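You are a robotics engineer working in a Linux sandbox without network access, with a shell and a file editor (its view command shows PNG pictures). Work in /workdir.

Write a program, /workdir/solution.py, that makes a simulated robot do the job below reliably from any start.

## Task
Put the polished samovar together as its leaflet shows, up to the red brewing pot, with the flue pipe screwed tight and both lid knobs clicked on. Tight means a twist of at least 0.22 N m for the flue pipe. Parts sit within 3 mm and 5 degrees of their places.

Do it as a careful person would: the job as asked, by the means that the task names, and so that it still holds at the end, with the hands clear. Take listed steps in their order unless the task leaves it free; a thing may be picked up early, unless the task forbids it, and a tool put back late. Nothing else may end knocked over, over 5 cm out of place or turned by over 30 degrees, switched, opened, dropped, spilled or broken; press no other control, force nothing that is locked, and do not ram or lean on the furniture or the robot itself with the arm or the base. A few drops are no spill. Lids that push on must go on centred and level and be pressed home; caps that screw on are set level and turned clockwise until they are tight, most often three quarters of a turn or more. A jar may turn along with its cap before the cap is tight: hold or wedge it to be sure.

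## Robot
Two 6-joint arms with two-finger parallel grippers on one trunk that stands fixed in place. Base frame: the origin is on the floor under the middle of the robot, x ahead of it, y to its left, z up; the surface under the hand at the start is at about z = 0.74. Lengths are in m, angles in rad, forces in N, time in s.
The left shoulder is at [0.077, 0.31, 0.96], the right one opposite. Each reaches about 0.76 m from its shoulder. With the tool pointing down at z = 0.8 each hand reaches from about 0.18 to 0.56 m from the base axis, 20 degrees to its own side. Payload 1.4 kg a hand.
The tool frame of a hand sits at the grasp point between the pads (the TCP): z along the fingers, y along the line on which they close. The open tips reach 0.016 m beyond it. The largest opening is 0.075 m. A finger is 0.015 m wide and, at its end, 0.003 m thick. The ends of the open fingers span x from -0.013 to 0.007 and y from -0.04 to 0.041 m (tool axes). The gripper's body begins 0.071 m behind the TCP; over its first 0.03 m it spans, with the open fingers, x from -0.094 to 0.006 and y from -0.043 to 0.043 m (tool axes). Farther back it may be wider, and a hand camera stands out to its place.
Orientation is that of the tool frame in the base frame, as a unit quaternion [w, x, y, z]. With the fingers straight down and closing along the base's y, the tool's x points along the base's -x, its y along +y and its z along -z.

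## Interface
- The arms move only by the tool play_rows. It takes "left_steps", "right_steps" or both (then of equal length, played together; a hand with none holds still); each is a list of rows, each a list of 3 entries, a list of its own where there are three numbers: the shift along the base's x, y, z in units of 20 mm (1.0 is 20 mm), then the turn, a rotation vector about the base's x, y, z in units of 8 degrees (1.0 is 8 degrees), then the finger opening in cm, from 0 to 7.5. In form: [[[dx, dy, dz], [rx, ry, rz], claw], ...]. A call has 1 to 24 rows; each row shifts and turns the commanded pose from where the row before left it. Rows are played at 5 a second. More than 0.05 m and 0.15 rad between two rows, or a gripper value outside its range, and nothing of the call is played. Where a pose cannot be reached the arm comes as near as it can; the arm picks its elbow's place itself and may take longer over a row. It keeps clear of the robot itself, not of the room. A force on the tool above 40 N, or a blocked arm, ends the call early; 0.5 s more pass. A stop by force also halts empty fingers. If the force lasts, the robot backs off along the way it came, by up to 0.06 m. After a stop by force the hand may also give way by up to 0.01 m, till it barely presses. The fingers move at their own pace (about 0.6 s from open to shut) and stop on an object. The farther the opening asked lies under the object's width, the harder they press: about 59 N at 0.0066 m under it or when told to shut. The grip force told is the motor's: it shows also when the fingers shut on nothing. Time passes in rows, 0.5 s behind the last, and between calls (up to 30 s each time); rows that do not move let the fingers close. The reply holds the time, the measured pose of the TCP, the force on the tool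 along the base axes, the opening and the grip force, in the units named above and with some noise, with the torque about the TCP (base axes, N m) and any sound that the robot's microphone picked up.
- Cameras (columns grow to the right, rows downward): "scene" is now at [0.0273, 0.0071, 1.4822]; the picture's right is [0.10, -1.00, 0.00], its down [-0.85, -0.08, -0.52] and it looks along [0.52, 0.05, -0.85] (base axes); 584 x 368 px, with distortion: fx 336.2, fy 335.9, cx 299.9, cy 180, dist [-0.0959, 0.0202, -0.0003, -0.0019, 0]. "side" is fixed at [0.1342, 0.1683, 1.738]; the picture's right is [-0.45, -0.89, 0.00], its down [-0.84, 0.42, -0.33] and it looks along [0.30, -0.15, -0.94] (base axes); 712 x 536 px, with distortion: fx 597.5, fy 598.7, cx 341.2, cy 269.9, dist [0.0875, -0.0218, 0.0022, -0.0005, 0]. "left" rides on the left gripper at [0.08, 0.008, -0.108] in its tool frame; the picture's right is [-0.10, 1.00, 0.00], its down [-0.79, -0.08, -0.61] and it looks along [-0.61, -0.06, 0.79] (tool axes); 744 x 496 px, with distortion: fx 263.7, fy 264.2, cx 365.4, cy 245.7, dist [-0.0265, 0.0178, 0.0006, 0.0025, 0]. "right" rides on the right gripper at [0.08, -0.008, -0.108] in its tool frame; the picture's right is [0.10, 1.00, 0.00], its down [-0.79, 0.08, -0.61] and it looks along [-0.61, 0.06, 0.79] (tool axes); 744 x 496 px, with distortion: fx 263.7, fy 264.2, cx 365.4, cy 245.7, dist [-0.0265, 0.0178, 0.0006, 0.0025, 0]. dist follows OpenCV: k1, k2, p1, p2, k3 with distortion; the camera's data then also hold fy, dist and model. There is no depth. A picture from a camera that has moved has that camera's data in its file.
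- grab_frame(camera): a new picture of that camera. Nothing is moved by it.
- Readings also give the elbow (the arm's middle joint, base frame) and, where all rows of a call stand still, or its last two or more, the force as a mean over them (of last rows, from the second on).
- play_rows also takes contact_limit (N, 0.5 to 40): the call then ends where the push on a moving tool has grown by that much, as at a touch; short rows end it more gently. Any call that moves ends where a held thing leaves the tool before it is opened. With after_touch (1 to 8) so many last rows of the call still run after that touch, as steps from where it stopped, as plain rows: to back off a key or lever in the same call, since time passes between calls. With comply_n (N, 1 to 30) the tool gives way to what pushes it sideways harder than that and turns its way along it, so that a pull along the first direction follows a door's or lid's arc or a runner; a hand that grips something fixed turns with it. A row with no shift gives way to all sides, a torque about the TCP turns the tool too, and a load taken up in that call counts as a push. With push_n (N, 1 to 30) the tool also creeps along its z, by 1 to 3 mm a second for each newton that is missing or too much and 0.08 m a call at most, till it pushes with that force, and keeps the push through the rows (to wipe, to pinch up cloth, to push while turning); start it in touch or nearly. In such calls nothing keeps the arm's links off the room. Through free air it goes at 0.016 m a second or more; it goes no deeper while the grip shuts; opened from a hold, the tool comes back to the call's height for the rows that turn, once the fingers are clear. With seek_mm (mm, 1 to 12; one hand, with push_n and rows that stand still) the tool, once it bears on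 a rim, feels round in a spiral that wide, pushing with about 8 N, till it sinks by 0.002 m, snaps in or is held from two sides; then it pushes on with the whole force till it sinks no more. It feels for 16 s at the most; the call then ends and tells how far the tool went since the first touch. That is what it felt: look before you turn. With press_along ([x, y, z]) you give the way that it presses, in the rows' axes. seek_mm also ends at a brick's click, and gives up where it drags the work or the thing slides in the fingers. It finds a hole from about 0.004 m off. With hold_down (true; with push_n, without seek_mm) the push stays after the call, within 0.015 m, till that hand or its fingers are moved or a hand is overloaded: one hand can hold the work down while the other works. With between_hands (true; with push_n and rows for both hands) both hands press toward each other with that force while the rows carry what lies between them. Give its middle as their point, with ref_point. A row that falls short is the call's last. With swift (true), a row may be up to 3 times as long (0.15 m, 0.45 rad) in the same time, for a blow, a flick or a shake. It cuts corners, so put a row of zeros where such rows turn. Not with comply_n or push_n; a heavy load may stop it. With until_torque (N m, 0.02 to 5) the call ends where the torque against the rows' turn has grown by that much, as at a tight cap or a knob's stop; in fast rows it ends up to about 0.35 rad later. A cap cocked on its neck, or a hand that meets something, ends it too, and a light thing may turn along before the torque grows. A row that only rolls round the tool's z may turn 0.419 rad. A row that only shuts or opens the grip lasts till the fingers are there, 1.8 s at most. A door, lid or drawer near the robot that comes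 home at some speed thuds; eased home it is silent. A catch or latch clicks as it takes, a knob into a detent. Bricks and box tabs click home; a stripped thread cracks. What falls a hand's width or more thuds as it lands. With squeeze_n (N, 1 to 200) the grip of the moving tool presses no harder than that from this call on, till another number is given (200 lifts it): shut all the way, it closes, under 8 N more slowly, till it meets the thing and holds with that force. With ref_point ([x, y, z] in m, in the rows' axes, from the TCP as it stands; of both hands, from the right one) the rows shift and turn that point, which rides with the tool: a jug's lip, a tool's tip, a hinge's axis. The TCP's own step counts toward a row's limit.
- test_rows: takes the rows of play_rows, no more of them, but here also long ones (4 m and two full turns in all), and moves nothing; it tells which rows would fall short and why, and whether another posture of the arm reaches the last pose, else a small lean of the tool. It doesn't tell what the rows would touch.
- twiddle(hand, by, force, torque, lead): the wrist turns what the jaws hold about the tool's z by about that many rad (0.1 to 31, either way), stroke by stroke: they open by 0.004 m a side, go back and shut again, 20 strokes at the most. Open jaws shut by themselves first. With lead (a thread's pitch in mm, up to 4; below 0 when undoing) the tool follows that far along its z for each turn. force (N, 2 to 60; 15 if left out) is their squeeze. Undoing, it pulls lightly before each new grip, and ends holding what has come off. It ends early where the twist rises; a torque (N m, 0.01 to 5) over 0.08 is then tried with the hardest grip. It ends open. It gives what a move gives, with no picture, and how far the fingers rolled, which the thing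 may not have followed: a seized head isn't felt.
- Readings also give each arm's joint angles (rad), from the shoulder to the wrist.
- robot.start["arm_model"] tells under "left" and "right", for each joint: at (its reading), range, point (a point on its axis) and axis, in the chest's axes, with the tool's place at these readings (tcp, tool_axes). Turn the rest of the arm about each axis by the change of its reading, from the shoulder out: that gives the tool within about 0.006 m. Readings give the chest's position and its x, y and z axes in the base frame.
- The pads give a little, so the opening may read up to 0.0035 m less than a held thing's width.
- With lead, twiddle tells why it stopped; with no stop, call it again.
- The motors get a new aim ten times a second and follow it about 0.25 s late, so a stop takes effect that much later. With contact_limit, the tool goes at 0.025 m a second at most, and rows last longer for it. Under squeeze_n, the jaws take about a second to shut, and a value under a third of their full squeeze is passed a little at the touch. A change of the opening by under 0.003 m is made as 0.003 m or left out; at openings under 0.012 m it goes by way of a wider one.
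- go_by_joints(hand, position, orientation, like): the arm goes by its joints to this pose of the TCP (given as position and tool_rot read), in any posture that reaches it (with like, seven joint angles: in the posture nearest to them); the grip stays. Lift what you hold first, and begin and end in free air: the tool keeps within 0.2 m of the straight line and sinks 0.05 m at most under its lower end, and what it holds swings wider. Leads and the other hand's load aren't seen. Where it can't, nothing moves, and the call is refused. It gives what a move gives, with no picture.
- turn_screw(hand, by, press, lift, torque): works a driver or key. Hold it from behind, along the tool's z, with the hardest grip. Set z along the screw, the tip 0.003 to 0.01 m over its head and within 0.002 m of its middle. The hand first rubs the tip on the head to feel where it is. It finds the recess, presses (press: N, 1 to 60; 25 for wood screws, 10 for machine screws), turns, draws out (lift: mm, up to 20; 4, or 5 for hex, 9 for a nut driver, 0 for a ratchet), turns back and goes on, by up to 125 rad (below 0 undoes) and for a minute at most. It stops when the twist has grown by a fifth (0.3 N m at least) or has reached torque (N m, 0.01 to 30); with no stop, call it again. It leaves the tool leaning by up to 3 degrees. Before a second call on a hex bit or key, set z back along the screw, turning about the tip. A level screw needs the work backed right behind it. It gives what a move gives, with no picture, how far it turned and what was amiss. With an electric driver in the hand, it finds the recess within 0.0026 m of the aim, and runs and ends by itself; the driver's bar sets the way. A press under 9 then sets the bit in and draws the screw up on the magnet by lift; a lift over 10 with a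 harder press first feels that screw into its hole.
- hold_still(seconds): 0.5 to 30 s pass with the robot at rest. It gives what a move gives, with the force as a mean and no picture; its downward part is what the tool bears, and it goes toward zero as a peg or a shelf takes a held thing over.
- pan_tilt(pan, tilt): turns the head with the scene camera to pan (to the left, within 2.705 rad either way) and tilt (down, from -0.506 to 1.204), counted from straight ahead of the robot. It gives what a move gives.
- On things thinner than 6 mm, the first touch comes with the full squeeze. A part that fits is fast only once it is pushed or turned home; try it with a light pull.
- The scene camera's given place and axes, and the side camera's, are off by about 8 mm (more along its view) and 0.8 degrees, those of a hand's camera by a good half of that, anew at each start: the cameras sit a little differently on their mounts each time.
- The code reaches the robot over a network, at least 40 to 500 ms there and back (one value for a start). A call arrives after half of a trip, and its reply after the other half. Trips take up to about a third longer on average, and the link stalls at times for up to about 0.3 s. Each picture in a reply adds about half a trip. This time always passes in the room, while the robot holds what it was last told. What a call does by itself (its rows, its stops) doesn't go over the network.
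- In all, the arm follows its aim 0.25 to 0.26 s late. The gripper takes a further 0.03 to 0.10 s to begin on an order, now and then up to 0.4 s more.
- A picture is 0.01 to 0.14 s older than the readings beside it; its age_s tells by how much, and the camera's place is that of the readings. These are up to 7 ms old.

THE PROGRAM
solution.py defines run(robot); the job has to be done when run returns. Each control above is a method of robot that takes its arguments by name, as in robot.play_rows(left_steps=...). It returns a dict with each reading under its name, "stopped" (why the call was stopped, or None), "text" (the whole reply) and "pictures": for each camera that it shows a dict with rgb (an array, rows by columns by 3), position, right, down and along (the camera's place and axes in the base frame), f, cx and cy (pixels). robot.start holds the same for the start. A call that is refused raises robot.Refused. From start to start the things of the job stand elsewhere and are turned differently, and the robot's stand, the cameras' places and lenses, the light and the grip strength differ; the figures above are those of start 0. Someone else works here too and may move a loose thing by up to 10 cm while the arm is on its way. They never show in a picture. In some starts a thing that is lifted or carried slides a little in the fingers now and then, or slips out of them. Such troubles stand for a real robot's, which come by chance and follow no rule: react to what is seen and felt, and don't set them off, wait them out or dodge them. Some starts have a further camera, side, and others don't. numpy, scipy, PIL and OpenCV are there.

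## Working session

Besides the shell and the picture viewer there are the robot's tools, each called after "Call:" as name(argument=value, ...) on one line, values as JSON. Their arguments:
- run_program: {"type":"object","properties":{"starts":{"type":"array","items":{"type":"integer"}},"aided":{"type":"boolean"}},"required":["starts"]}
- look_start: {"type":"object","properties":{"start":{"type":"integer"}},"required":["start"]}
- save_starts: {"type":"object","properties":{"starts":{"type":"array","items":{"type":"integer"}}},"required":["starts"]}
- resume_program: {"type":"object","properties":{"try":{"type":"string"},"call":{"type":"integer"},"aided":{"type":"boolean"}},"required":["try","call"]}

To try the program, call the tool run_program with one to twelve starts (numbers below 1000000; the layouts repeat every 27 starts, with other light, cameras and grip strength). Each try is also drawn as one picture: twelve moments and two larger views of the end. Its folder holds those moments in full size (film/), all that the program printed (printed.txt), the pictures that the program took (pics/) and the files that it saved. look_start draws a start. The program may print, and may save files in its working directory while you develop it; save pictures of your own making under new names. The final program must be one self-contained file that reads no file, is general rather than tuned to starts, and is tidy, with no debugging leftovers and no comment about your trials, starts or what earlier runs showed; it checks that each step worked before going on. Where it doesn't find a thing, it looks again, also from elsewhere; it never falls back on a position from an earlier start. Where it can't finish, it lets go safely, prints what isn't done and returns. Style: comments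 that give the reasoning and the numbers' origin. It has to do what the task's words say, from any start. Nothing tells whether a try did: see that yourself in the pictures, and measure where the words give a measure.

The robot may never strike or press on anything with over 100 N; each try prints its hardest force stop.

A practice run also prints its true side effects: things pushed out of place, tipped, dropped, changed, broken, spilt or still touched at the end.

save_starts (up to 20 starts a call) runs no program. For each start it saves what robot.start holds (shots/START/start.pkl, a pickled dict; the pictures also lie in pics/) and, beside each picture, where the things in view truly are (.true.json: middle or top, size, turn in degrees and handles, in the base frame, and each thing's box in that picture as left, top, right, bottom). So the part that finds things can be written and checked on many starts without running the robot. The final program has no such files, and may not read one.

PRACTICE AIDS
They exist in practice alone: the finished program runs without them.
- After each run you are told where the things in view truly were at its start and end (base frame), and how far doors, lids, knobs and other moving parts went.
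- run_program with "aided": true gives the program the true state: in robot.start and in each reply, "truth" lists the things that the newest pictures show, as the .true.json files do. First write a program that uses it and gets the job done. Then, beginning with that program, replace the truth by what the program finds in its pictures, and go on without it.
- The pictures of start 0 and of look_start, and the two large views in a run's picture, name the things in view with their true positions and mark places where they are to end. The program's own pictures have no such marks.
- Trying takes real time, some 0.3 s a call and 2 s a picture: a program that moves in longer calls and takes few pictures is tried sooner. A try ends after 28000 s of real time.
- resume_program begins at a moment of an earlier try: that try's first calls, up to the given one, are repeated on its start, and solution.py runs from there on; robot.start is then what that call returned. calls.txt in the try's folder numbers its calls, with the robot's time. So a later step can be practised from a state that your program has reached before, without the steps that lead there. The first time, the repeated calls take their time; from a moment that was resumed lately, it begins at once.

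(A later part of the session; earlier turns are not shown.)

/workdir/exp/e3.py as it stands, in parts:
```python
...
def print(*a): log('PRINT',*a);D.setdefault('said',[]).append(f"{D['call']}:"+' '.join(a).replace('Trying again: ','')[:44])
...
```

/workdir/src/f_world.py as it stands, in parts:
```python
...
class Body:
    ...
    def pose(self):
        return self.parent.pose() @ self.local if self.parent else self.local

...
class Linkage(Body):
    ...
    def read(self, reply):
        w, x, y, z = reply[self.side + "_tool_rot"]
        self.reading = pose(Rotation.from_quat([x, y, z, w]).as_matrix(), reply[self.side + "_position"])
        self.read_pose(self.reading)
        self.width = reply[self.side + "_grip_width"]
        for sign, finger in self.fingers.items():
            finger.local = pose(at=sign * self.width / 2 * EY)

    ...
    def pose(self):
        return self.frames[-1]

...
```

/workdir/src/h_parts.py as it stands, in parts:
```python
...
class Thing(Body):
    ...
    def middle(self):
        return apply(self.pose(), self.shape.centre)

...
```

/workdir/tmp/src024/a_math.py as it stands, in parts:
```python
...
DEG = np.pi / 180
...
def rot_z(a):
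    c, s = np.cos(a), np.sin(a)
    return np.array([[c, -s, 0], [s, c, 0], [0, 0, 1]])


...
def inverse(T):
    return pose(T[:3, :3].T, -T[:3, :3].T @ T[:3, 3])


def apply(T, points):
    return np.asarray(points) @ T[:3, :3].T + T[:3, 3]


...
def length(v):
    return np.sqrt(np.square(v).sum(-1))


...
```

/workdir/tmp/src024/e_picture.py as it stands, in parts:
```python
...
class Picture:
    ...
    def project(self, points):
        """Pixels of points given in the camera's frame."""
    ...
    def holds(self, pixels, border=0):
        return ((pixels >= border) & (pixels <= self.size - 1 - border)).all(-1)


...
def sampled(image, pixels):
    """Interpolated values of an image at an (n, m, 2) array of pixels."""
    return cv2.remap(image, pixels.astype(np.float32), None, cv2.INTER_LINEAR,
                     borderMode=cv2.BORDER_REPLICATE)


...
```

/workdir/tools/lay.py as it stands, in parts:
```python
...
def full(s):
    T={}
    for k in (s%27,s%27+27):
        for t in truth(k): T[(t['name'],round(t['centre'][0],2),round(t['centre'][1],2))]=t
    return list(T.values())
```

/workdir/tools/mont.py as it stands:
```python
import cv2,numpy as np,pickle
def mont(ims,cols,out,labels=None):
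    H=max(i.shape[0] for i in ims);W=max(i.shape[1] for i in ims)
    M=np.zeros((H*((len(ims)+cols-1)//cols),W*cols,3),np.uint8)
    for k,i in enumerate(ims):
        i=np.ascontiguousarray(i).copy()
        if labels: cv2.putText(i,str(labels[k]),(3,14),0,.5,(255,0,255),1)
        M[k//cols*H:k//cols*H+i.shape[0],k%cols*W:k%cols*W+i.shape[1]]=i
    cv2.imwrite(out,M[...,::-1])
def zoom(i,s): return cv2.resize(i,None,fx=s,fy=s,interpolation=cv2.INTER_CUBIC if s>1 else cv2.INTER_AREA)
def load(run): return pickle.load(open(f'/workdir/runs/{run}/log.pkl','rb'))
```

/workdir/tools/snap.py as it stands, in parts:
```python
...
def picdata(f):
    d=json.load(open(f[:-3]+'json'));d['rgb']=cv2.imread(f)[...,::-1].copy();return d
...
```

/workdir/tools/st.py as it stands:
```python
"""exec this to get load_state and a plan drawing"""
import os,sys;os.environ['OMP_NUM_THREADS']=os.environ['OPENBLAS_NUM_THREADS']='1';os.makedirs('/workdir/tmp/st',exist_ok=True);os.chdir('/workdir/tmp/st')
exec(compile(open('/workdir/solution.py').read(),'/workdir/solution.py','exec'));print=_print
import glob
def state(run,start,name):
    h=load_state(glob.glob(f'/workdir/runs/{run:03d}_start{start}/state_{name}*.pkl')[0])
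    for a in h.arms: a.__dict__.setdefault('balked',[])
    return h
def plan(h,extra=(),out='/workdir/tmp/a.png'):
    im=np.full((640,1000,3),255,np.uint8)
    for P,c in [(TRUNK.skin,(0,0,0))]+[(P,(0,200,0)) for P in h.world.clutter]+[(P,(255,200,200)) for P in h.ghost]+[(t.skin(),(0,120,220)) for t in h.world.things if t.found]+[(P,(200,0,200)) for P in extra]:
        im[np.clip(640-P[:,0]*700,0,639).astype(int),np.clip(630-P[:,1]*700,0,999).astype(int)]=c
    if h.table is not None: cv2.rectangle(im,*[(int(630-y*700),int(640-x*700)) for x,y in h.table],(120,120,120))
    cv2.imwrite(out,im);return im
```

Call:
run_program(starts=[3,18,23,15,16,17,19,20,21,22,24,25], aided=true)

```text
start 3: the program ran to its end; ended at 1268 s after 894 calls; force stops 0; side effects: none; picture: runs/025_start3/film.png
truly, at the start (base frame, m): samovar foot middle [0.481, 0.178, 0.776], turned 138.0 degrees; vent ring middle [0.337, 0.138, 0.752], turned 67.0 degrees; samovar urn middle [0.371, 0.367, 0.796], turned -13.0 degrees; tap key middle [0.385, 0.067, 0.767], turned -4.0 degrees; samovar handle middle [0.684, 0.186, 0.757], turned -40.0 degrees; samovar handle middle [0.729, 0.147, 0.757], turned -40.0 degrees; samovar lid middle [0.599, 0.082, 0.753], turned -50.0 degrees; samovar crown middle [0.447, 0.023, 0.754], turned -45.0 degrees; red brewing pot middle [0.566, -0.116, 0.769], turned -24.0 degrees; brewing pot lid middle [0.685, 0.007, 0.754], turned 112.0 degrees; flue pipe middle [0.221, 0.24, 0.757], turned -71.0 degrees; lid knob middle [0.542, 0.322, 0.749], turned -94.0 degrees; lid knob middle [0.527, 0.429, 0.749], turned 122.0 degrees
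truly, at the end (base frame, m): samovar foot middle [0.382, 0.105, 0.776], turned 119.0 degrees; vent ring middle [0.382, 0.105, 0.782], turned 81.0 degrees; samovar urn middle [0.357, 0.121, 0.843], turned -121.0 degrees; tap key middle [0.309, 0.151, 0.841], turned 58.0 degrees; samovar handle middle [0.339, 0.037, 0.877], turned -121.0 degrees; samovar handle middle [0.423, 0.175, 0.877], turned -121.0 degrees; samovar lid middle [0.382, 0.105, 0.906], turned -121.0 degrees; samovar crown middle [0.381, 0.105, 0.933], turned 164.0 degrees; red brewing pot middle [0.381, 0.105, 0.97], turned -122.0 degrees; brewing pot lid middle [0.381, 0.105, 1.006], turned 170.0 degrees; flue pipe middle [0.382, 0.105, 0.866], turned 18.0 degrees; lid knob middle [0.405, 0.143, 0.916], turned -51.0 degrees; lid knob middle [0.359, 0.068, 0.916], turned 15.0 degrees; paddle beater middle [0.216, 0.64, 0.809], turned -45.0 degrees; beater holder middle [0.187, 0.668, 0.792], turned -45.0 degrees; large gear middle [-0.028, 0.544, 0.764], turned -45.0 degrees
OK 1.9 cpu 98 ['846:the brewing pot lid does not sit right']

start 18: the program ran to its end; ended at 1298 s after 890 calls; force stops 0; side effects: none; picture: runs/025_start18/film.png
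truly, at the start (base frame, m): samovar foot middle [0.271, 0.283, 0.776], turned -27.0 degrees; vent ring middle [0.519, 0.233, 0.752], turned -58.0 degrees; samovar urn middle [0.471, 0.428, 0.796], turned 178.0 degrees; tap key middle [0.514, 0.001, 0.767], turned -58.0 degrees; samovar handle middle [0.53, -0.097, 0.757], turned -91.0 degrees; samovar handle middle [0.529, -0.157, 0.757], turned -91.0 degrees; samovar lid middle [0.406, -0.041, 0.753], turned -87.0 degrees; samovar crown middle [0.253, -0.004, 0.754], turned -129.0 degrees; red brewing pot middle [0.251, -0.162, 0.769], turned 160.0 degrees; brewing pot lid middle [0.422, -0.194, 0.754], turned -153.0 degrees; flue pipe middle [0.361, 0.081, 0.757], turned 0.0 degrees; lid knob middle [0.182, -0.006, 0.749], turned -118.0 degrees; lid knob middle [0.435, 0.127, 0.749], turned 23.0 degrees; samovar leaflet middle [0.707, 0.245, 0.873], turned -82.0 degrees; polishing holder middle [0.53, -0.096, 0.753], turned -91.0 degrees
truly, at the end (base frame, m): samovar foot middle [0.359, 0.036, 0.776], turned 16.0 degrees; vent ring middle [0.359, 0.036, 0.782], turned -12.0 degrees; samovar urn middle [0.339, 0.016, 0.843], turned -44.0 degrees; tap key middle [0.299, -0.026, 0.841], turned -44.0 degrees; samovar handle middle [0.416, -0.02, 0.877], turned -44.0 degrees; samovar handle middle [0.301, 0.094, 0.877], turned -44.0 degrees; samovar lid middle [0.359, 0.037, 0.906], turned -44.0 degrees; samovar crown middle [0.359, 0.036, 0.933], turned -173.0 degrees; red brewing pot middle [0.359, 0.035, 0.97], turned -44.0 degrees; brewing pot lid middle [0.359, 0.035, 1.006], turned -138.0 degrees; flue pipe middle [0.359, 0.036, 0.866], turned 47.0 degrees; lid knob middle [0.327, 0.068, 0.916],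 turned -104.0 degrees; lid knob middle [0.39, 0.007, 0.916], turned 68.0 degrees; large gear middle [0.265, 0.755, 0.764], turned -90.0 degrees; gear cover middle [0.375, 0.72, 0.754], turned -90.0 degrees; paddle beater middle [0.505, 0.65, 0.809], turned -90.0 degrees
OK 1.8 cpu 109 ['31:the flue pipe is not where it should be', '184:the vent ring does not sit right', '628:stopped in row 7 (left hand): the held thing']

start 23: the program ran to its end; ended at 461 s after 274 calls; force stops 0; side effects: none; picture: runs/025_start23/film.png
truly, at the start (base frame, m): samovar foot middle [0.47, 0.116, 0.776], turned -78.0 degrees; vent ring middle [0.552, 0.384, 0.752], turned -116.0 degrees; samovar urn middle [0.352, 0.34, 0.796], turned -155.0 degrees; tap key middle [0.601, -0.253, 0.767], turned -152.0 degrees; samovar handle middle [0.555, -0.119, 0.757], turned -90.0 degrees; samovar handle middle [0.555, -0.179, 0.757], turned -90.0 degrees; samovar lid middle [0.438, -0.036, 0.753], turned -93.0 degrees; samovar crown middle [0.313, 0.107, 0.754], turned 179.0 degrees; red brewing pot middle [0.312, -0.216, 0.769], turned -12.0 degrees; brewing pot lid middle [0.723, -0.139, 0.754], turned -179.0 degrees; flue pipe middle [0.605, 0.172, 0.757], turned -81.0 degrees; lid knob middle [0.555, 0.28, 0.749], turned -35.0 degrees; lid knob middle [0.297, 0.18, 0.749], turned 43.0 degrees; polishing holder middle [0.555, -0.118, 0.753], turned -90.0 degrees
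truly, at the end (base frame, m): samovar foot middle [0.338, 0.064, 0.776], turned -98.0 degrees; vent ring middle [0.338, 0.063, 0.782], turned -139.0 degrees; samovar urn middle [0.32, 0.041, 0.843], turned -38.0 degrees; tap key middle [0.601, -0.253, 0.767], turned -152.0 degrees; samovar handle middle [0.555, -0.119, 0.757], turned -90.0 degrees; samovar handle middle [0.555, -0.179, 0.757], turned -90.0 degrees; samovar lid middle [0.42, -0.18, 0.753], turned -119.0 degrees; samovar crown middle [0.315, -0.099, 0.754], turned 148.0 degrees; red brewing pot middle [0.322, -0.272, 0.769], turned -10.0 degrees; brewing pot lid middle [0.723, -0.139, 0.754], turned -179.0 degrees; flue pipe middle [0.662, 0.172, 0.757], turned -173.0 degrees; lid knob middle [0.555, 0.28, 0.749], turned -35.0 degrees; lid knob middle [0.297, 0.18, 0.749], turned 43.0 degrees; large gear middle [0.315, 0.705, 0.764], turned -90.0 degrees; gear cover middle [0.425, 0.67, 0.754], turned -90.0 degrees
CHECK pipe:358.5mm,0d,t90 key:409.2mm,66d,t0 handle:235.8mm,0d,t14 handle:384.0mm,0d,t14 lid:299.4mm,-81d,t0 knob:232.6mm,0d,t0 knob:189.3mm,0d,t0 crown:24 cpu 53 ['212:stopped in row 8 (left hand): the held thing', '223:the flue pipe is not where it should be', '230:the flue pipe is not where it should be', '237:the flue pipe is not where it should be', '248:the flue pipe is not where it should be', '256:the flue pipe is not where it should be']

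start 15: the program ran to its end; ended at 1041 s after 759 calls; force stops 0; side effects: none; picture: runs/025_start15/film.png
truly, at the start (base frame, m): samovar foot middle [0.492, 0.221, 0.776], turned -84.0 degrees; vent ring middle [0.352, 0.363, 0.752], turned -68.0 degrees; samovar urn middle [0.534, 0.485, 0.796], turned 138.0 degrees; tap key middle [0.331, 0.225, 0.767], turned 98.0 degrees; samovar handle middle [0.6, 0.011, 0.757], turned -74.0 degrees; samovar handle middle [0.617, -0.046, 0.757], turned -74.0 degrees; samovar lid middle [0.449, 0.016, 0.753], turned 169.0 degrees; samovar crown middle [0.486, -0.184, 0.754], turned -140.0 degrees; red brewing pot middle [0.36, -0.123, 0.769], turned 5.0 degrees; brewing pot lid middle [0.599, -0.19, 0.754], turned -114.0 degrees; flue pipe middle [0.643, 0.256, 0.757], turned 113.0 degrees; lid knob middle [0.38, 0.268, 0.749], turned -16.0 degrees; lid knob middle [0.632, 0.16, 0.749], turned 31.0 degrees; polishing holder middle [0.6, 0.012, 0.753], turned -74.0 degrees
truly, at the end (base frame, m): samovar foot middle [0.379, 0.066, 0.776], turned -127.0 degrees; vent ring middle [0.379, 0.065, 0.782], turned -135.0 degrees; samovar urn middle [0.357, 0.083, 0.843], turned -127.0 degrees; tap key middle [0.312, 0.117, 0.841], turned 52.0 degrees; samovar handle middle [0.33, 0.001, 0.877], turned -128.0 degrees; samovar handle middle [0.43, 0.129, 0.877], turned -127.0 degrees; samovar lid middle [0.379, 0.066, 0.906], turned -127.0 degrees; samovar crown middle [0.379, 0.067, 0.933], turned -103.0 degrees; red brewing pot middle [0.379, 0.067, 0.97], turned -127.0 degrees; brewing pot lid middle [0.379, 0.068, 1.006], turned -61.0 degrees; flue pipe middle [0.379, 0.066, 0.866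], turned 83.0 degrees; lid knob middle [0.405, 0.101, 0.916], turned -8.0 degrees; lid knob middle [0.352, 0.031, 0.916], turned 69.0 degrees; large gear middle [0.365, 0.805, 0.764], turned -90.0 degrees
CHECK handle:2.8mm,0d,t45 cpu 89 ['120:the vent ring does not sit right', '156:the vent ring does not sit right']

start 16: the program ran to its end; ended at 1121 s after 773 calls; force stops 0; side effects: none; picture: runs/025_start16/film.png
truly, at the start (base frame, m): samovar foot middle [0.449, 0.169, 0.776], turned 51.0 degrees; vent ring middle [0.284, 0.232, 0.752], turned -32.0 degrees; samovar urn middle [0.453, 0.482, 0.796], turned -151.0 degrees; tap key middle [0.532, -0.246, 0.767], turned 180.0 degrees; samovar handle middle [0.555, -0.069, 0.757], turned -90.0 degrees; samovar handle middle [0.555, -0.129, 0.757], turned -90.0 degrees; samovar lid middle [0.435, -0.06, 0.753], turned -90.0 degrees; samovar crown middle [0.29, 0.004, 0.754], turned 148.0 degrees; red brewing pot middle [0.329, -0.202, 0.769], turned 174.0 degrees; brewing pot lid middle [0.477, -0.192, 0.754], turned 21.0 degrees; flue pipe middle [0.602, 0.075, 0.757], turned 90.0 degrees; lid knob middle [0.304, 0.163, 0.749], turned 169.0 degrees; lid knob middle [0.582, 0.181, 0.749], turned 170.0 degrees; polishing holder middle [0.555, -0.068, 0.753], turned -90.0 degrees
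truly, at the end (base frame, m): samovar foot middle [0.345, 0.046, 0.776], turned 22.0 degrees; vent ring middle [0.345, 0.046, 0.782], turned -11.0 degrees; samovar urn middle [0.328, 0.022, 0.843], turned -38.0 degrees; tap key middle [0.293, -0.022, 0.841], turned 144.0 degrees; samovar handle middle [0.41, -0.003, 0.877], turned -38.0 degrees; samovar handle middle [0.28, 0.094, 0.877], turned -38.0 degrees; samovar lid middle [0.346, 0.046, 0.906], turned -37.0 degrees; samovar crown middle [0.346, 0.046, 0.933], turned 158.0 degrees; red brewing pot middle [0.345, 0.046, 0.97], turned -38.0 degrees; brewing pot lid middle [0.344, 0.046, 1.006], turned 58.0 degrees; flue pipe middle [0.345, 0.046, 0.866], turned 121.0 degrees; lid knob middle [0.31, 0.073, 0.916], turned 101.0 degrees; lid knob middle [0.381, 0.02, 0.916], turned 148.0 degrees; large gear middle [0.315, 0.755, 0.764], turned -90.0 degrees; gear cover middle [0.425, 0.72, 0.754], turned -90.0 degrees
OK 2.2 cpu 90 ['123:the brewing pot has been moved']

start 17: the program ran to its end; ended at 1351 s after 780 calls; force stops 0; side effects: none; picture: runs/025_start17/film.png
truly, at the start (base frame, m): samovar foot middle [0.481, 0.158, 0.776], turned -76.0 degrees; vent ring middle [0.238, 0.313, 0.752], turned 18.0 degrees; samovar urn middle [0.45, 0.482, 0.796], turned 75.0 degrees; tap key middle [0.61, 0.187, 0.767], turned 94.0 degrees; samovar handle middle [0.555, -0.036, 0.757], turned -104.0 degrees; samovar handle middle [0.541, -0.095, 0.757], turned -104.0 degrees; samovar lid middle [0.412, -0.005, 0.753], turned -90.0 degrees; samovar crown middle [0.266, -0.012, 0.754], turned 108.0 degrees; red brewing pot middle [0.335, -0.183, 0.769], turned -134.0 degrees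; brewing pot lid middle [0.628, -0.19, 0.754], turned -79.0 degrees; flue pipe middle [0.337, 0.161, 0.757], turned -53.0 degrees; lid knob middle [0.383, 0.319, 0.749], turned -115.0 degrees; lid knob middle [0.583, 0.232, 0.749], turned 2.0 degrees; polishing holder middle [0.556, -0.036, 0.753], turned -104.0 degrees
truly, at the end (base frame, m): samovar foot middle [0.339, 0.029, 0.776], turned -103.0 degrees; vent ring middle [0.339, 0.029, 0.782], turned 21.0 degrees; samovar urn middle [0.32, 0.008, 0.843], turned -43.0 degrees; tap key middle [0.28, -0.033, 0.841], turned 137.0 degrees; samovar handle middle [0.397, -0.027, 0.877], turned 137.0 degrees; samovar handle middle [0.281, 0.085, 0.877], turned -43.0 degrees; samovar lid middle [0.339, 0.028, 0.906], turned -44.0 degrees; samovar crown middle [0.338, 0.029, 0.933], turned 126.0 degrees; red brewing pot middle [0.339, 0.029, 0.97], turned -44.0 degrees; brewing pot lid middle [0.339, 0.03, 1.006], turned -46.0 degrees; flue pipe middle [0.339, 0.029, 0.866], turned 153.0 degrees; lid knob middle [0.307, 0.059, 0.916], turned -158.0 degrees; lid knob middle [0.37, -0.002, 0.916], turned -41.0 degrees; large gear middle [0.315, 0.755, 0.764], turned -90.0 degrees; gear cover middle [0.425, 0.72, 0.754], turned -90.0 degrees
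OK 1.5 cpu 88 []

start 19: the program ran to its end; ended at 1509 s after 1184 calls; force stops 0; side effects: sv handle1 is still touched; picture: runs/025_start19/film.png
truly, at the start (base frame, m): samovar foot middle [0.497, 0.113, 0.776], turned -86.0 degrees; vent ring middle [0.336, 0.121, 0.752], turned -171.0 degrees; samovar urn middle [0.501, 0.344, 0.796], turned 5.0 degrees; tap key middle [0.598, 0.011, 0.767], turned -88.0 degrees; samovar handle middle [0.629, -0.119, 0.757], turned -93.0 degrees; samovar handle middle [0.626, -0.178, 0.757], turned -93.0 degrees; samovar lid middle [0.495, -0.073, 0.753], turned -92.0 degrees; samovar crown middle [0.341, -0.076, 0.754], turned 130.0 degrees; red brewing pot middle [0.372, -0.206, 0.769], turned 83.0 degrees; brewing pot lid middle [0.489, -0.247, 0.754], turned -83.0 degrees; flue pipe middle [0.614, 0.125, 0.757], turned 94.0 degrees; lid knob middle [0.371, 0.043, 0.749], turned 177.0 degrees; lid knob middle [0.664, 0.054, 0.749], turned 59.0 degrees; polishing holder middle [0.629, -0.118, 0.753], turned -93.0 degrees
truly, at the end (base frame, m): samovar foot middle [0.372, 0.052, 0.776], turned -101.0 degrees; vent ring middle [0.372, 0.051, 0.782], turned -169.0 degrees; samovar urn middle [0.361, 0.024, 0.843], turned -22.0 degrees; tap key middle [0.598, 0.011, 0.767], turned -88.0 degrees; samovar handle middle [0.453, -0.049, 1.064], turned -52.0 degrees; samovar handle middle [0.624, -0.179, 0.757], turned -93.0 degrees; samovar lid middle [0.495, -0.073, 0.753], turned -92.0 degrees; samovar crown middle [0.341, -0.076, 0.754], turned 130.0 degrees; red brewing pot middle [0.372, -0.206, 0.769], turned 83.0 degrees; brewing pot lid middle [0.489, -0.247, 0.754], turned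 -83.0 degrees; flue pipe middle [0.372, 0.052, 0.866], turned 154.0 degrees; lid knob middle [0.373, 0.22, 0.749], turned -120.0 degrees; lid knob middle [0.664, 0.054, 0.749], turned 59.0 degrees; polishing holder middle [0.628, -0.119, 0.753], turned -93.0 degrees; samovar leaflet middle [0.837, 0.104, 0.873], turned -95.0 degrees
CHECK key:271.4mm,-66d,t0 handle:200.0mm,0d,t27 handle:276.7mm,0d,t27 lid:232.7mm,-70d,t0 knob:252.0mm,0d,t0 knob:229.3mm,0d,t0 crown:222.2mm,0d,t0 pot:327 cpu 146 ['60:the lid knob has been moved', '534:the handle does not go in', '587:the right hand does not get to its place', '696:the handle does not go in', '788:the handle does not go in', '870:the handle does not go in']

start 20: the program ran to its end; ended at 1108 s after 800 calls; force stops 0; side effects: none; picture: runs/025_start20/film.png
truly, at the start (base frame, m): samovar foot middle [0.49, 0.128, 0.776], turned -88.0 degrees; vent ring middle [0.337, 0.392, 0.752], turned 68.0 degrees; samovar urn middle [0.494, 0.456, 0.796], turned -78.0 degrees; tap key middle [0.522, 0.227, 0.767], turned -152.0 degrees; samovar handle middle [0.61, -0.041, 0.757], turned -84.0 degrees; samovar handle middle [0.616, -0.101, 0.757], turned -84.0 degrees; samovar lid middle [0.49, -0.015, 0.753], turned -90.0 degrees; samovar crown middle [0.361, -0.003, 0.754], turned -120.0 degrees; red brewing pot middle [0.441, -0.165, 0.769], turned 49.0 degrees; brewing pot lid middle [0.604, -0.23, 0.754], turned -96.0 degrees; flue pipe middle [0.667, 0.289, 0.757], turned 166.0 degrees; lid knob middle [0.361, 0.311, 0.749], turned -6.0 degrees; lid knob middle [0.346, 0.173, 0.749], turned -7.0 degrees; polishing holder middle [0.609, -0.041, 0.753], turned -84.0 degrees
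truly, at the end (base frame, m): samovar foot middle [0.369, 0.054, 0.776], turned -103.0 degrees; vent ring middle [0.369, 0.054, 0.782], turned 10.0 degrees; samovar urn middle [0.349, 0.033, 0.843], turned -43.0 degrees; tap key middle [0.31, -0.009, 0.841], turned 138.0 degrees; samovar handle middle [0.429, -0.001, 0.877], turned -43.0 degrees; samovar handle middle [0.31, 0.109, 0.877], turned -43.0 degrees; samovar lid middle [0.369, 0.054, 0.906], turned -42.0 degrees; samovar crown middle [0.368, 0.055, 0.933], turned -154.0 degrees; red brewing pot middle [0.369, 0.055, 0.97], turned -41.0 degrees; brewing pot lid middle [0.369, 0.055, 1.006], turned -64.0 degrees; flue pipe middle [0.369, 0.054, 0.866], turned -42.0 degrees; lid knob middle [0.401, 0.025, 0.916], turned -49.0 degrees; lid knob middle [0.336, 0.084, 0.916], turned -80.0 degrees; large gear middle [0.365, 0.755, 0.764], turned -90.0 degrees
OK 1.4 cpu 92 ['663:stopped in row 8 (left hand): the held thing']

start 21: the program ran to its end; ended at 210 s after 93 calls; force stops 0; side effects: sv neck is still touched; picture: runs/025_start21/film.png
truly, at the start (base frame, m): samovar foot middle [0.524, 0.014, 0.776], turned -19.0 degrees; vent ring middle [0.339, 0.033, 0.752], turned 152.0 degrees; samovar urn middle [0.486, 0.205, 0.796], turned -90.0 degrees; tap key middle [0.713, -0.37, 0.767], turned 103.0 degrees; samovar handle middle [0.642, -0.206, 0.757], turned -85.0 degrees; samovar handle middle [0.647, -0.266, 0.757], turned -85.0 degrees; samovar lid middle [0.481, -0.192, 0.753], turned -103.0 degrees; samovar crown middle [0.36, -0.173, 0.754], turned 3.0 degrees; red brewing pot middle [0.329, -0.343, 0.769], turned 108.0 degrees; brewing pot lid middle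 [0.437, -0.387, 0.754], turned 101.0 degrees; flue pipe middle [0.601, 0.197, 0.757], turned 74.0 degrees; lid knob middle [0.336, -0.242, 0.749], turned -133.0 degrees; lid knob middle [0.416, 0.073, 0.749], turned -169.0 degrees; polishing holder middle [0.642, -0.205, 0.753], turned -85.0 degrees
truly, at the end (base frame, m): samovar foot middle [0.524, 0.014, 0.776], turned -19.0 degrees; vent ring middle [0.145, 0.548, 1.009], turned -87.0 degrees; samovar urn middle [0.458, 0.261, 0.796], turned -90.0 degrees; tap key middle [0.713, -0.37, 0.767], turned 103.0 degrees; samovar handle middle [0.642, -0.206, 0.757], turned -85.0 degrees; samovar handle middle [0.647, -0.266, 0.757], turned -85.0 degrees; samovar lid middle [0.481, -0.192, 0.753], turned -103.0 degrees; samovar crown middle [0.36, -0.173, 0.754], turned 3.0 degrees; red brewing pot middle [0.329, -0.343, 0.769], turned 108.0 degrees; brewing pot lid middle [0.437, -0.387, 0.754], turned 101.0 degrees; flue pipe middle [0.601, 0.197, 0.757], turned 74.0 degrees; lid knob middle [0.336, -0.242, 0.749], turned -133.0 degrees; lid knob middle [0.416, 0.073, 0.749], turned -169.0 degrees; large gear middle [0.365, 0.605, 0.764], turned -90.0 degrees; gear cover middle [0.475, 0.57, 0.754], turned -90.0 degrees
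CHECK ring:693.1mm,0d,t13 urn:254.2mm,0d,t0 pipe:226.5mm,0d,t90 key:478.1mm,13d,t0 handle:218.3mm,0d,t14 handle:344.9mm,0d,t14 lid:260.2mm,-13d,t0 knob:224 cpu 39 ['54:the urn has been moved', '71:there is no room to set the vent ring aside', '74:there is no room to set the vent ring aside', '77:there is no room to set the vent ring aside', '80:there is no room to set the vent ring aside', '83:there is no room to set the vent ring aside']

start 22: the program ran to its end; ended at 1366 s after 726 calls; force stops 0; side effects: none; picture: runs/025_start22/film.png
truly, at the start (base frame, m): samovar foot middle [0.507, 0.097, 0.776], turned 45.0 degrees; vent ring middle [0.281, 0.335, 0.752], turned -84.0 degrees; samovar urn middle [0.429, 0.312, 0.796], turned -93.0 degrees; tap key middle [0.467, -0.289, 0.767], turned -164.0 degrees; samovar handle middle [0.554, -0.117, 0.757], turned -88.0 degrees; samovar handle middle [0.556, -0.177, 0.757], turned -88.0 degrees; samovar lid middle [0.44, -0.065, 0.753], turned -90.0 degrees; samovar crown middle [0.279, -0.087, 0.754], turned 179.0 degrees; red brewing pot middle [0.293, -0.199, 0.769], turned 28.0 degrees; brewing pot lid middle [0.303, -0.005, 0.754], turned 161.0 degrees; flue pipe middle [0.586, 0.274, 0.757], turned -89.0 degrees; lid knob middle [0.343, 0.181, 0.749], turned 102.0 degrees; lid knob middle [0.33, 0.09, 0.749], turned 6.0 degrees; polishing holder middle [0.554, -0.116, 0.753], turned -88.0 degrees
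truly, at the end (base frame, m): samovar foot middle [0.341, 0.036, 0.776], turned 19.0 degrees; vent ring middle [0.341, 0.036, 0.782], turned -140.0 degrees; samovar urn middle [0.321, 0.014, 0.843], turned -41.0 degrees; tap key middle [0.284, -0.03, 0.841], turned -40.0 degrees; samovar handle middle [0.4, -0.017, 0.877], turned -41.0 degrees; samovar handle middle [0.278, 0.089, 0.877], turned -41.0 degrees; samovar lid middle [0.341, 0.035, 0.906], turned -40.0 degrees; samovar crown middle [0.341, 0.035, 0.933], turned -162.0 degrees; red brewing pot middle [0.341, 0.036, 0.97], turned -40.0 degrees; brewing pot lid middle [0.342, 0.036, 1.006], turned 151.0 degrees; flue pipe middle [0.341, 0.036, 0.866], turned -57.0 degrees; lid knob middle [0.307, 0.063, 0.916], turned 77.0 degrees; lid knob middle [0.375, 0.007, 0.916], turned -50.0 degrees; large gear middle [0.315, 0.705, 0.764], turned -90.0 degrees; gear cover middle [0.425, 0.67, 0.754], turned -90.0 degrees
OK 2.1 cpu 90 []

start 24: the program ran to its end; ended at 1375 s after 799 calls; force stops 0; side effects: none; picture: runs/025_start24/film.png
truly, at the start (base frame, m): samovar foot middle [0.476, 0.137, 0.776], turned 166.0 degrees; vent ring middle [0.225, 0.222, 0.752], turned 150.0 degrees; samovar urn middle [0.456, 0.342, 0.796], turned -97.0 degrees; tap key middle [0.442, -0.271, 0.767], turned -178.0 degrees; samovar handle middle [0.511, -0.165, 0.757], turned -93.0 degrees; samovar handle middle [0.509, -0.225, 0.757], turned -93.0 degrees; samovar lid middle [0.393, -0.067, 0.753], turned -87.0 degrees; samovar crown middle [0.24, 0.074, 0.754], turned -60.0 degrees; red brewing pot middle [0.25, -0.17, 0.769], turned 100.0 degrees; brewing pot lid middle [0.386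, -0.234, 0.754], turned -174.0 degrees; flue pipe middle [0.308, 0.373, 0.757], turned -94.0 degrees; lid knob middle [0.34, -0.159, 0.749], turned -80.0 degrees; lid knob middle [0.369, 0.152, 0.749], turned -93.0 degrees; polishing holder middle [0.511, -0.164, 0.753], turned -93.0 degrees; samovar leaflet middle [0.675, 0.131, 0.873], turned -92.0 degrees
truly, at the end (base frame, m): samovar foot middle [0.358, 0.053, 0.776], turned 138.0 degrees; vent ring middle [0.357, 0.053, 0.782], turned -133.0 degrees; samovar urn middle [0.337, 0.033, 0.843], turned -43.0 degrees; tap key middle [0.299, -0.009, 0.841], turned 137.0 degrees; samovar handle middle [0.416, -0.001, 0.877], turned -43.0 degrees; samovar handle middle [0.296, 0.108, 0.877], turned -42.0 degrees; samovar lid middle [0.357, 0.054, 0.906], turned -42.0 degrees; samovar crown middle [0.358, 0.053, 0.933], turned -102.0 degrees; red brewing pot middle [0.358, 0.054, 0.97], turned -43.0 degrees; brewing pot lid middle [0.358, 0.054, 1.006], turned 174.0 degrees; flue pipe middle [0.358, 0.053, 0.866], turned 167.0 degrees; lid knob middle [0.325, 0.083, 0.916], turned -78.0 degrees; lid knob middle [0.39, 0.024, 0.916], turned -89.0 degrees; large gear middle [0.265, 0.705, 0.764], turned -90.0 degrees; gear cover middle [0.375, 0.67, 0.754], turned -90.0 degrees; paddle beater middle [0.505, 0.6, 0.809], turned -90.0 degrees
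CHECK handle:2.8mm,0d,t4 cpu 97 ['100:the right hand falls short', '103:the left hand falls short', '106:the left hand falls short', '538:the lid has been moved']

start 25: the program ran to its end; ended at 229 s after 97 calls; force stops 0; side effects: sv crown on the floor; picture: runs/025_start25/film.png
truly, at the start (base frame, m): samovar foot middle [0.492, 0.136, 0.776], turned -89.0 degrees; vent ring middle [0.337, 0.347, 0.752], turned 113.0 degrees; samovar urn middle [0.509, 0.339, 0.796], turned 12.0 degrees; tap key middle [0.658, 0.281, 0.767], turned 127.0 degrees; samovar handle middle [0.619, -0.08, 0.757], turned -101.0 degrees; samovar handle middle [0.607, -0.139, 0.757], turned -101.0 degrees; samovar lid middle [0.454, -0.003, 0.753], turned -91.0 degrees; samovar crown middle [0.337, 0.053, 0.754], turned -76.0 degrees; red brewing pot middle [0.394, -0.16, 0.769], turned -107.0 degrees; brewing pot lid middle [0.638, 0.169, 0.754], turned 134.0 degrees; flue pipe middle [0.297, 0.252, 0.757], turned -11.0 degrees; lid knob middle [0.388, 0.189, 0.749], turned 63.0 degrees; lid knob middle [0.316, 0.165, 0.749], turned 98.0 degrees; polishing holder middle [0.619, -0.08, 0.753], turned -101.0 degrees
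truly, at the end (base frame, m): samovar foot middle [0.492, 0.136, 0.776], turned -89.0 degrees; vent ring middle [0.337, 0.347, 0.752], turned 113.0 degrees; samovar urn middle [0.509, 0.339, 0.796], turned 12.0 degrees; tap key middle [0.658, 0.281, 0.767], turned 127.0 degrees; samovar handle middle [0.619, -0.08, 0.757], turned -101.0 degrees; samovar handle middle [0.607, -0.139, 0.757], turned -101.0 degrees; samovar lid middle [0.454, -0.003, 0.753], turned -91.0 degrees; samovar crown middle [0.166, -0.949, 0.027], turned -150.0 degrees; red brewing pot middle [0.394, -0.16, 0.769], turned -107.0 degrees; brewing pot lid middle [0.638, 0.169, 0.754], turned 134.0 degrees; flue pipe middle [0.297, 0.252, 0.757], turned -11.0 degrees; lid knob middle [0.388, 0.189, 0.749], turned 63.0 degrees; lid knob middle [0.316, 0.165, 0.749], turned 98.0 degrees; large gear middle [0.365, 0.755, 0.764], turned -90.0 degrees
CHECK ring:263.5mm,0d,t0 urn:236.1mm,0d,t0 pipe:251.7mm,0d,t90 key:282.7mm,-65d,t0 handle:266.3mm,0d,t14 handle:310.8mm,0d,t14 lid:210.2mm,77d,t0 knob:226. cpu 30 ['56:the crown is not where it should be', '93:Giving up: the crown cannot be found. Not fi']
```

```bash
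cd /workdir && cat tools/lg.sh && bash tools/lg.sh 025 25 36 60 210
```

```text
#!/bin/bash
# lg.sh RUN START from to [width] [grep -v pattern]
awk -v a=$3 -v b=$4 '{n=substr($1,2)+0} n>=a&&n<=b' /workdir/runs/$(printf %03d $((10#$1)))_start$2/log.txt | grep -vE "${6:-^$}" | sed -E 's/ +/ /g; s/^\[([0-9]+) [0-9]+s\]/\1/' | cut -c1-${5:-170}
39 opening 50.0 width 60.0 55.6
40 glide l err [-0.8 0.2 -1.3] z 778.7 [0.0, -0.7, -2.8] 
41 look l foot71 lid61 | crown q66 d0.8,0.5 [340. 58. 778.3] t0.3 true [336. 53.] [778. 807.] t0 y-76.0
41 way l 1 [-1.1 0.8 1.5 0.4 0.1 0.1]
42 VIEW crown right d 0.25 el 50 apart [91] cpu 0.1
42 way r 1 [-0.1 0.5 1.9 1. -0. 0. ]
45 look lr pot51 pot70 hold71 | crown q68 d0.2,0.2 [ 273.3 -149.3 757.6] t0.3 true [ 270. -154.] [757. 787.] t0 y-106.0
46 glide l err [-1.8 -0.8 -0.2] z 744.8 [1.5, -2.3, 0.0] L
48 look lr pot47 pot69 hold71 | crown q67 d0.1,0.0 [ 272.6 -151.7 744.9] t0.3 true [ 269. -156.] [744. 774.] t0 y-107.0
49 glide l err [-1.9 0.2 1.7] z 740.2 [-2.2, 0.4, 2.3] 
50 bear 3 z 740.0 [-1.4, 2.8, 3.6]
53 TEXT heard: thud, thud
53 opening 75.0 width 75.0 0.1
54 glide l err [-0.6 0.5 -3. ] z 805.5 [0.1, -0.4, -1.6] 
56 look lr pot55 pot70 hold72 | crown q2 d0.0,0.0 [ 272.5 -149.7 740. ] t0.0 true [ 233. -858.] [-18. 71.] t71 y75.0
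56 PRINT Trying again: the crown is not where it should be
58 glide l err [-0.5 -0.3 -2.8] z 862.0 [-2.3, 3.5, -1.1] 
59 look s urn67 hold77 foot84 key69 hand64 hand66 cap81
59 way l 1 [ 1.3 -0.1 1.8 1.2 0. 0. ]
```

```bash
cd /workdir && export OMP_NUM_THREADS=1 && cat > tools/tb.py <<'E'
exec(open('/workdir/tools/st.py').read())
exec(open('/workdir/tools/snap.py').read().split('def picdata')[1].join(['def picdata','']).split('\ndef ')[0])
def scenes():
    for run in (21,25):
        for d in sorted(glob.glob(f'/workdir/runs/{run:03d}_*')):
            s=int(d.split('start')[1]);h=state(run,s,'0surv');p=Picture(picdata(sorted(glob.glob(d+'/pics/*scene.png'))[1]),h.eyes.head_camera)
            yield s,h,p
E
python - <<'E'
exec(open('/workdir/tools/tb.py').read())
tiles=[]
for s,h,p in scenes():
    G=np.moveaxis(np.mgrid[0.85:0.12:-0.004,0.65:-0.6:-0.004],0,-1)
    px=p.project(apply(inverse(p.camera.pose()),np.dstack([G,np.full(G.shape[:2],.74)])))
    im=(sampled(p.rgb,px)*p.holds(px)[...,None]).astype(np.uint8)[...,::-1].copy()
    cv2.putText(im,f'{s}',(3,175),0,.5,(0,255,0),1);tiles.append(im)
cv2.imwrite('/workdir/tmp/a.png',np.vstack([np.hstack(tiles[i:i+6]) for i in range(0,24,6)]))
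E
```

```text
(no output)
```

View /workdir/tmp/a.png

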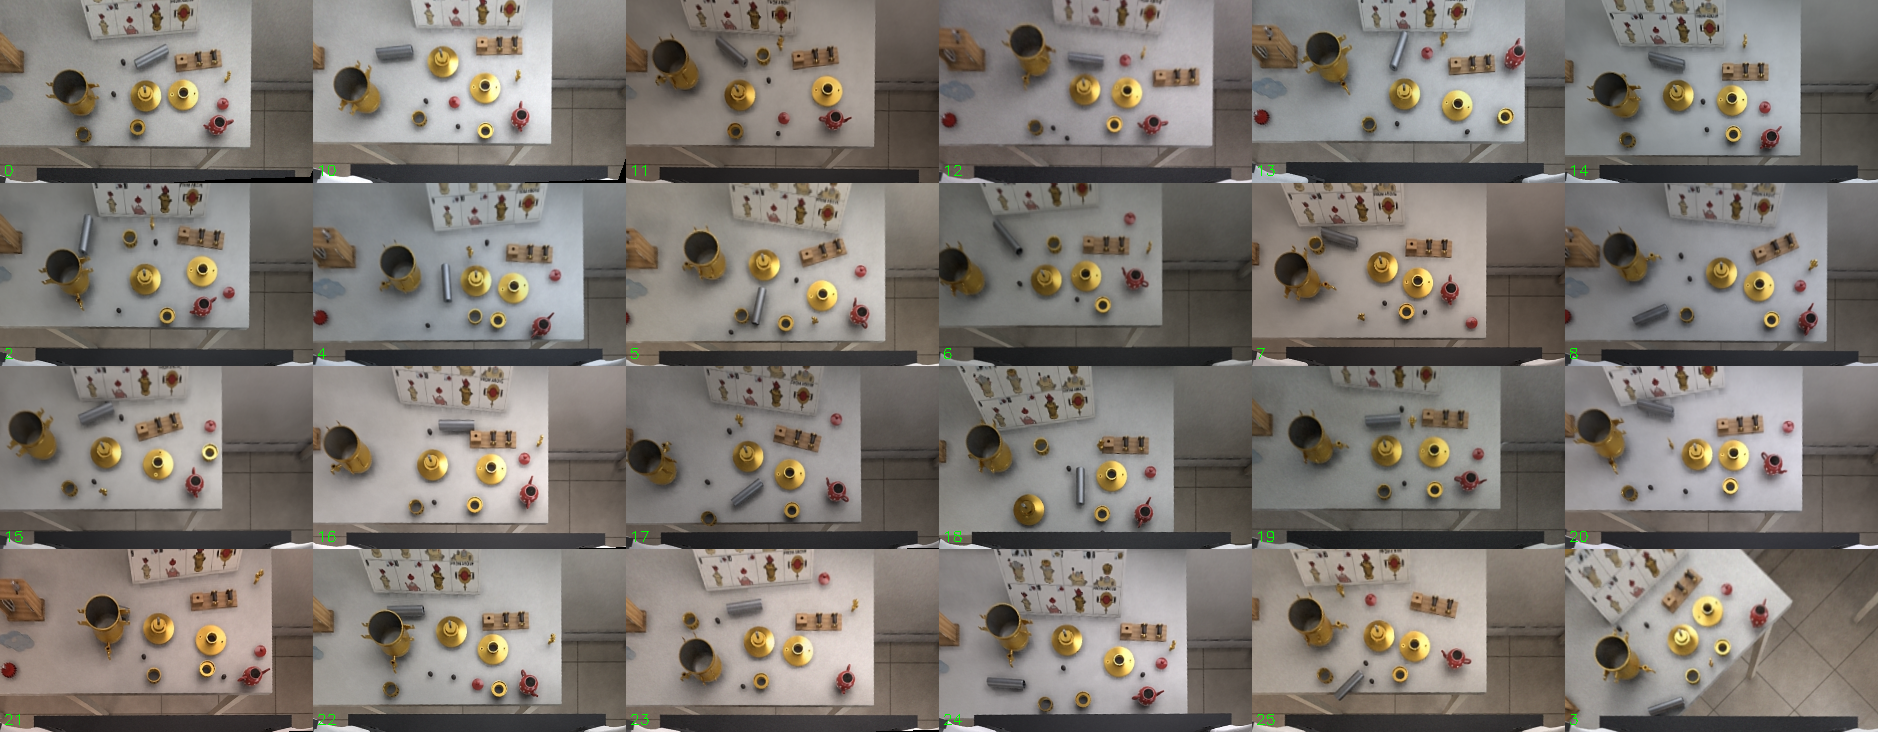

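```bash
cd /workdir && export OMP_NUM_THREADS=1 && python - <<'E'
exec(open('/workdir/tools/tb.py').read())
np.set_printoptions(precision=0)
for s,h,p in scenes():
    w=h.world;out=[]
    for q in (2,3):
        R=rot_z(w.heading+q*np.pi/2);M=np.array([t.middle() for t in w.things])@R
        G=np.moveaxis(np.mgrid[M[:,0].max():M[:,0].max()+.12:.005,M[:,1].min():M[:,1].max():.005,.74:.741],0,-1)[:,:,0]
        v=sampled(p.looks,p.project(apply(inverse(p.camera.pose()),G@R.T)))
        st=length(np.median(v[3:]-v[:-3],1)*[1,2.5,2.5])*100;k=np.argmax(st>6)
        out.append(f"{k*5+10:3d} edge {-(G[k,0,0]+.01)*1e3:4.0f} before {st[:max(k-1,1)].max():.1f} peak {st[k:k+4].max():3.0f}")
    print(s,'%.1f'%(w.heading/DEG),*out,sep=' | ')
E
```

```text
Traceback (most recent call last):
  File "<stdin>", line 6, in <module>
AttributeError: 'World' object has no attribute 'heading'
```

```bash
cd /workdir && bash tools/lg.sh 025 21 50 74 230 "glide|way"; echo; bash tools/lg.sh 025 23 210 240 250 "glide|way"
```

```text
50 VIEW ring right d 0.31 el 24 apart [77] cpu 0.6
54 look lr urn7 lid72 crow78 foot73 urn13 hold73 | urn q18 d0.0,0.0 [515.1 208.9 740.1] t0.1 true [458. 261.] [740. 852.] t0 y-90.0 | ring q79 d0.3,0.3 [336.1 239.9 777.7] t3.9 true [335. 236.] [776. 805.] t4 y-177.0
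54 PRINT Trying again: the urn has been moved
57 look s hold76 pipe71 crow68 key76 hand71 hand67 knob82
60 look s hold77 foot81 pot75 pipe68 lid79 crow68 key77 hand66 cap79 hand65 knob84 knob82 urn17 | FIND urn NO
60 VIEW urn right d 0.24 el 50 apart [] cpu 0.0
65 HOLD
66 look r pipe82 urn6 | FIND urn [486.9 264.3 796.1]
66 TRUNK [-3.5 1.9 -1.5 -0. 0. 0.2]
66 VIEW urn right d 0.24 el 50 apart [] cpu 0.0
68 look r knob77 | urn q74 d1.0,0.2 [486.5 265.1 740.4] t0.2 true [458. 261.] [740. 852.] t0 y-90.0 | TURN urn lead 48.3 yaw -90
68 VIEW urn right d 0.29 el 36 apart [41] cpu 0.1
71 look r foot62 pipe56 | urn q68 d0.6,0.1 [486.4 265. 741.2] t0.2 true [458. 261.] [740. 852.] t0 y-90.0
71 PRINT Trying again: there is no room to set the vent ring aside
74 look s urn71 hold76 foot81 crow47 key76 hand68 hand53 knob84
74 PRINT Trying again: there is no room to set the vent ring aside

210 opening 24.0 width 32.4 58.1
211 STOPPED stopped in row 8 (left hand): the held thing left the tool; the commanded pose is now the measured one
211 TEXT stopped in row 8 (left hand): the held thing left the tool; the commanded pose is now the measured one
212 PRINT Trying again: stopped in row 8 (left hand): the held thing left the tool; the commanded pose is now the measured one
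217 opening 44.0 width 43.9 0.1
219 look s urn65 hold75 foot75 pot73 lid71 crow69 key69 hand55 hand57 cap75 knob83 knob81
221 look s urn63 hold75 foot76 pot73 lid71 crow69 key68 hand55 hand56 cap74 knob83 knob81 pipe65
221 TRUNK [-4.2 1.4 -2.1 -0. 0. -0.2]
221 VIEW pipe left d 0.22 el 24 apart [] cpu 0.0
223 look l knob68 cap67 | pipe q27 d0.0,0.0 [596.6 233.7 803.1] t89.5 true [662. 172.] [733. 781.] t90 y-173.0
223 PRINT Trying again: the flue pipe is not where it should be
226 look s urn65 hold75 foot74 pot74 lid71 crow69 key69 hand54 hand55 cap75 knob83 knob81
228 look s urn65 hold75 foot75 pot73 lid71 crow69 key70 hand53 hand57 cap74 knob83 knob81 pipe68
228 TRUNK [-4.3 1.6 -2.5 -0. 0.1 -0.2]
228 VIEW pipe left d 0.22 el 36 apart [] cpu 0.0
230 look l hold78 cap67 | pipe q22 d0.0,0.0 [598.3 233.1 805.4] t91.1 true [662. 172.] [733. 781.] t90 y-173.0
230 PRINT Trying again: the flue pipe is not where it should be
233 look s urn65 hold75 foot76 pot73 lid71 crow69 key68 hand54 hand56 cap74 knob83 knob81
235 look s urn65 hold76 foot75 pot73 lid71 crow69 key69 hand55 hand52 cap76 knob83 knob81 pipe71
235 TRUNK [-4.3 1.6 -2.7 -0. 0.1 -0.2]
235 VIEW pipe left d 0.22 el 36 apart [] cpu 0.0
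237 look l hold78 cap67 | pipe q22 d0.0,0.0 [598.2 232.6 805.8] t91.5 true [662. 172.] [733. 781.] t90 y-173.0
237 PRINT Trying again: the flue pipe is not where it should be
240 look s urn65 hold75 foot74 pot74 lid71 crow69 key69 hand57 hand56 cap76 knob83 knob81
```

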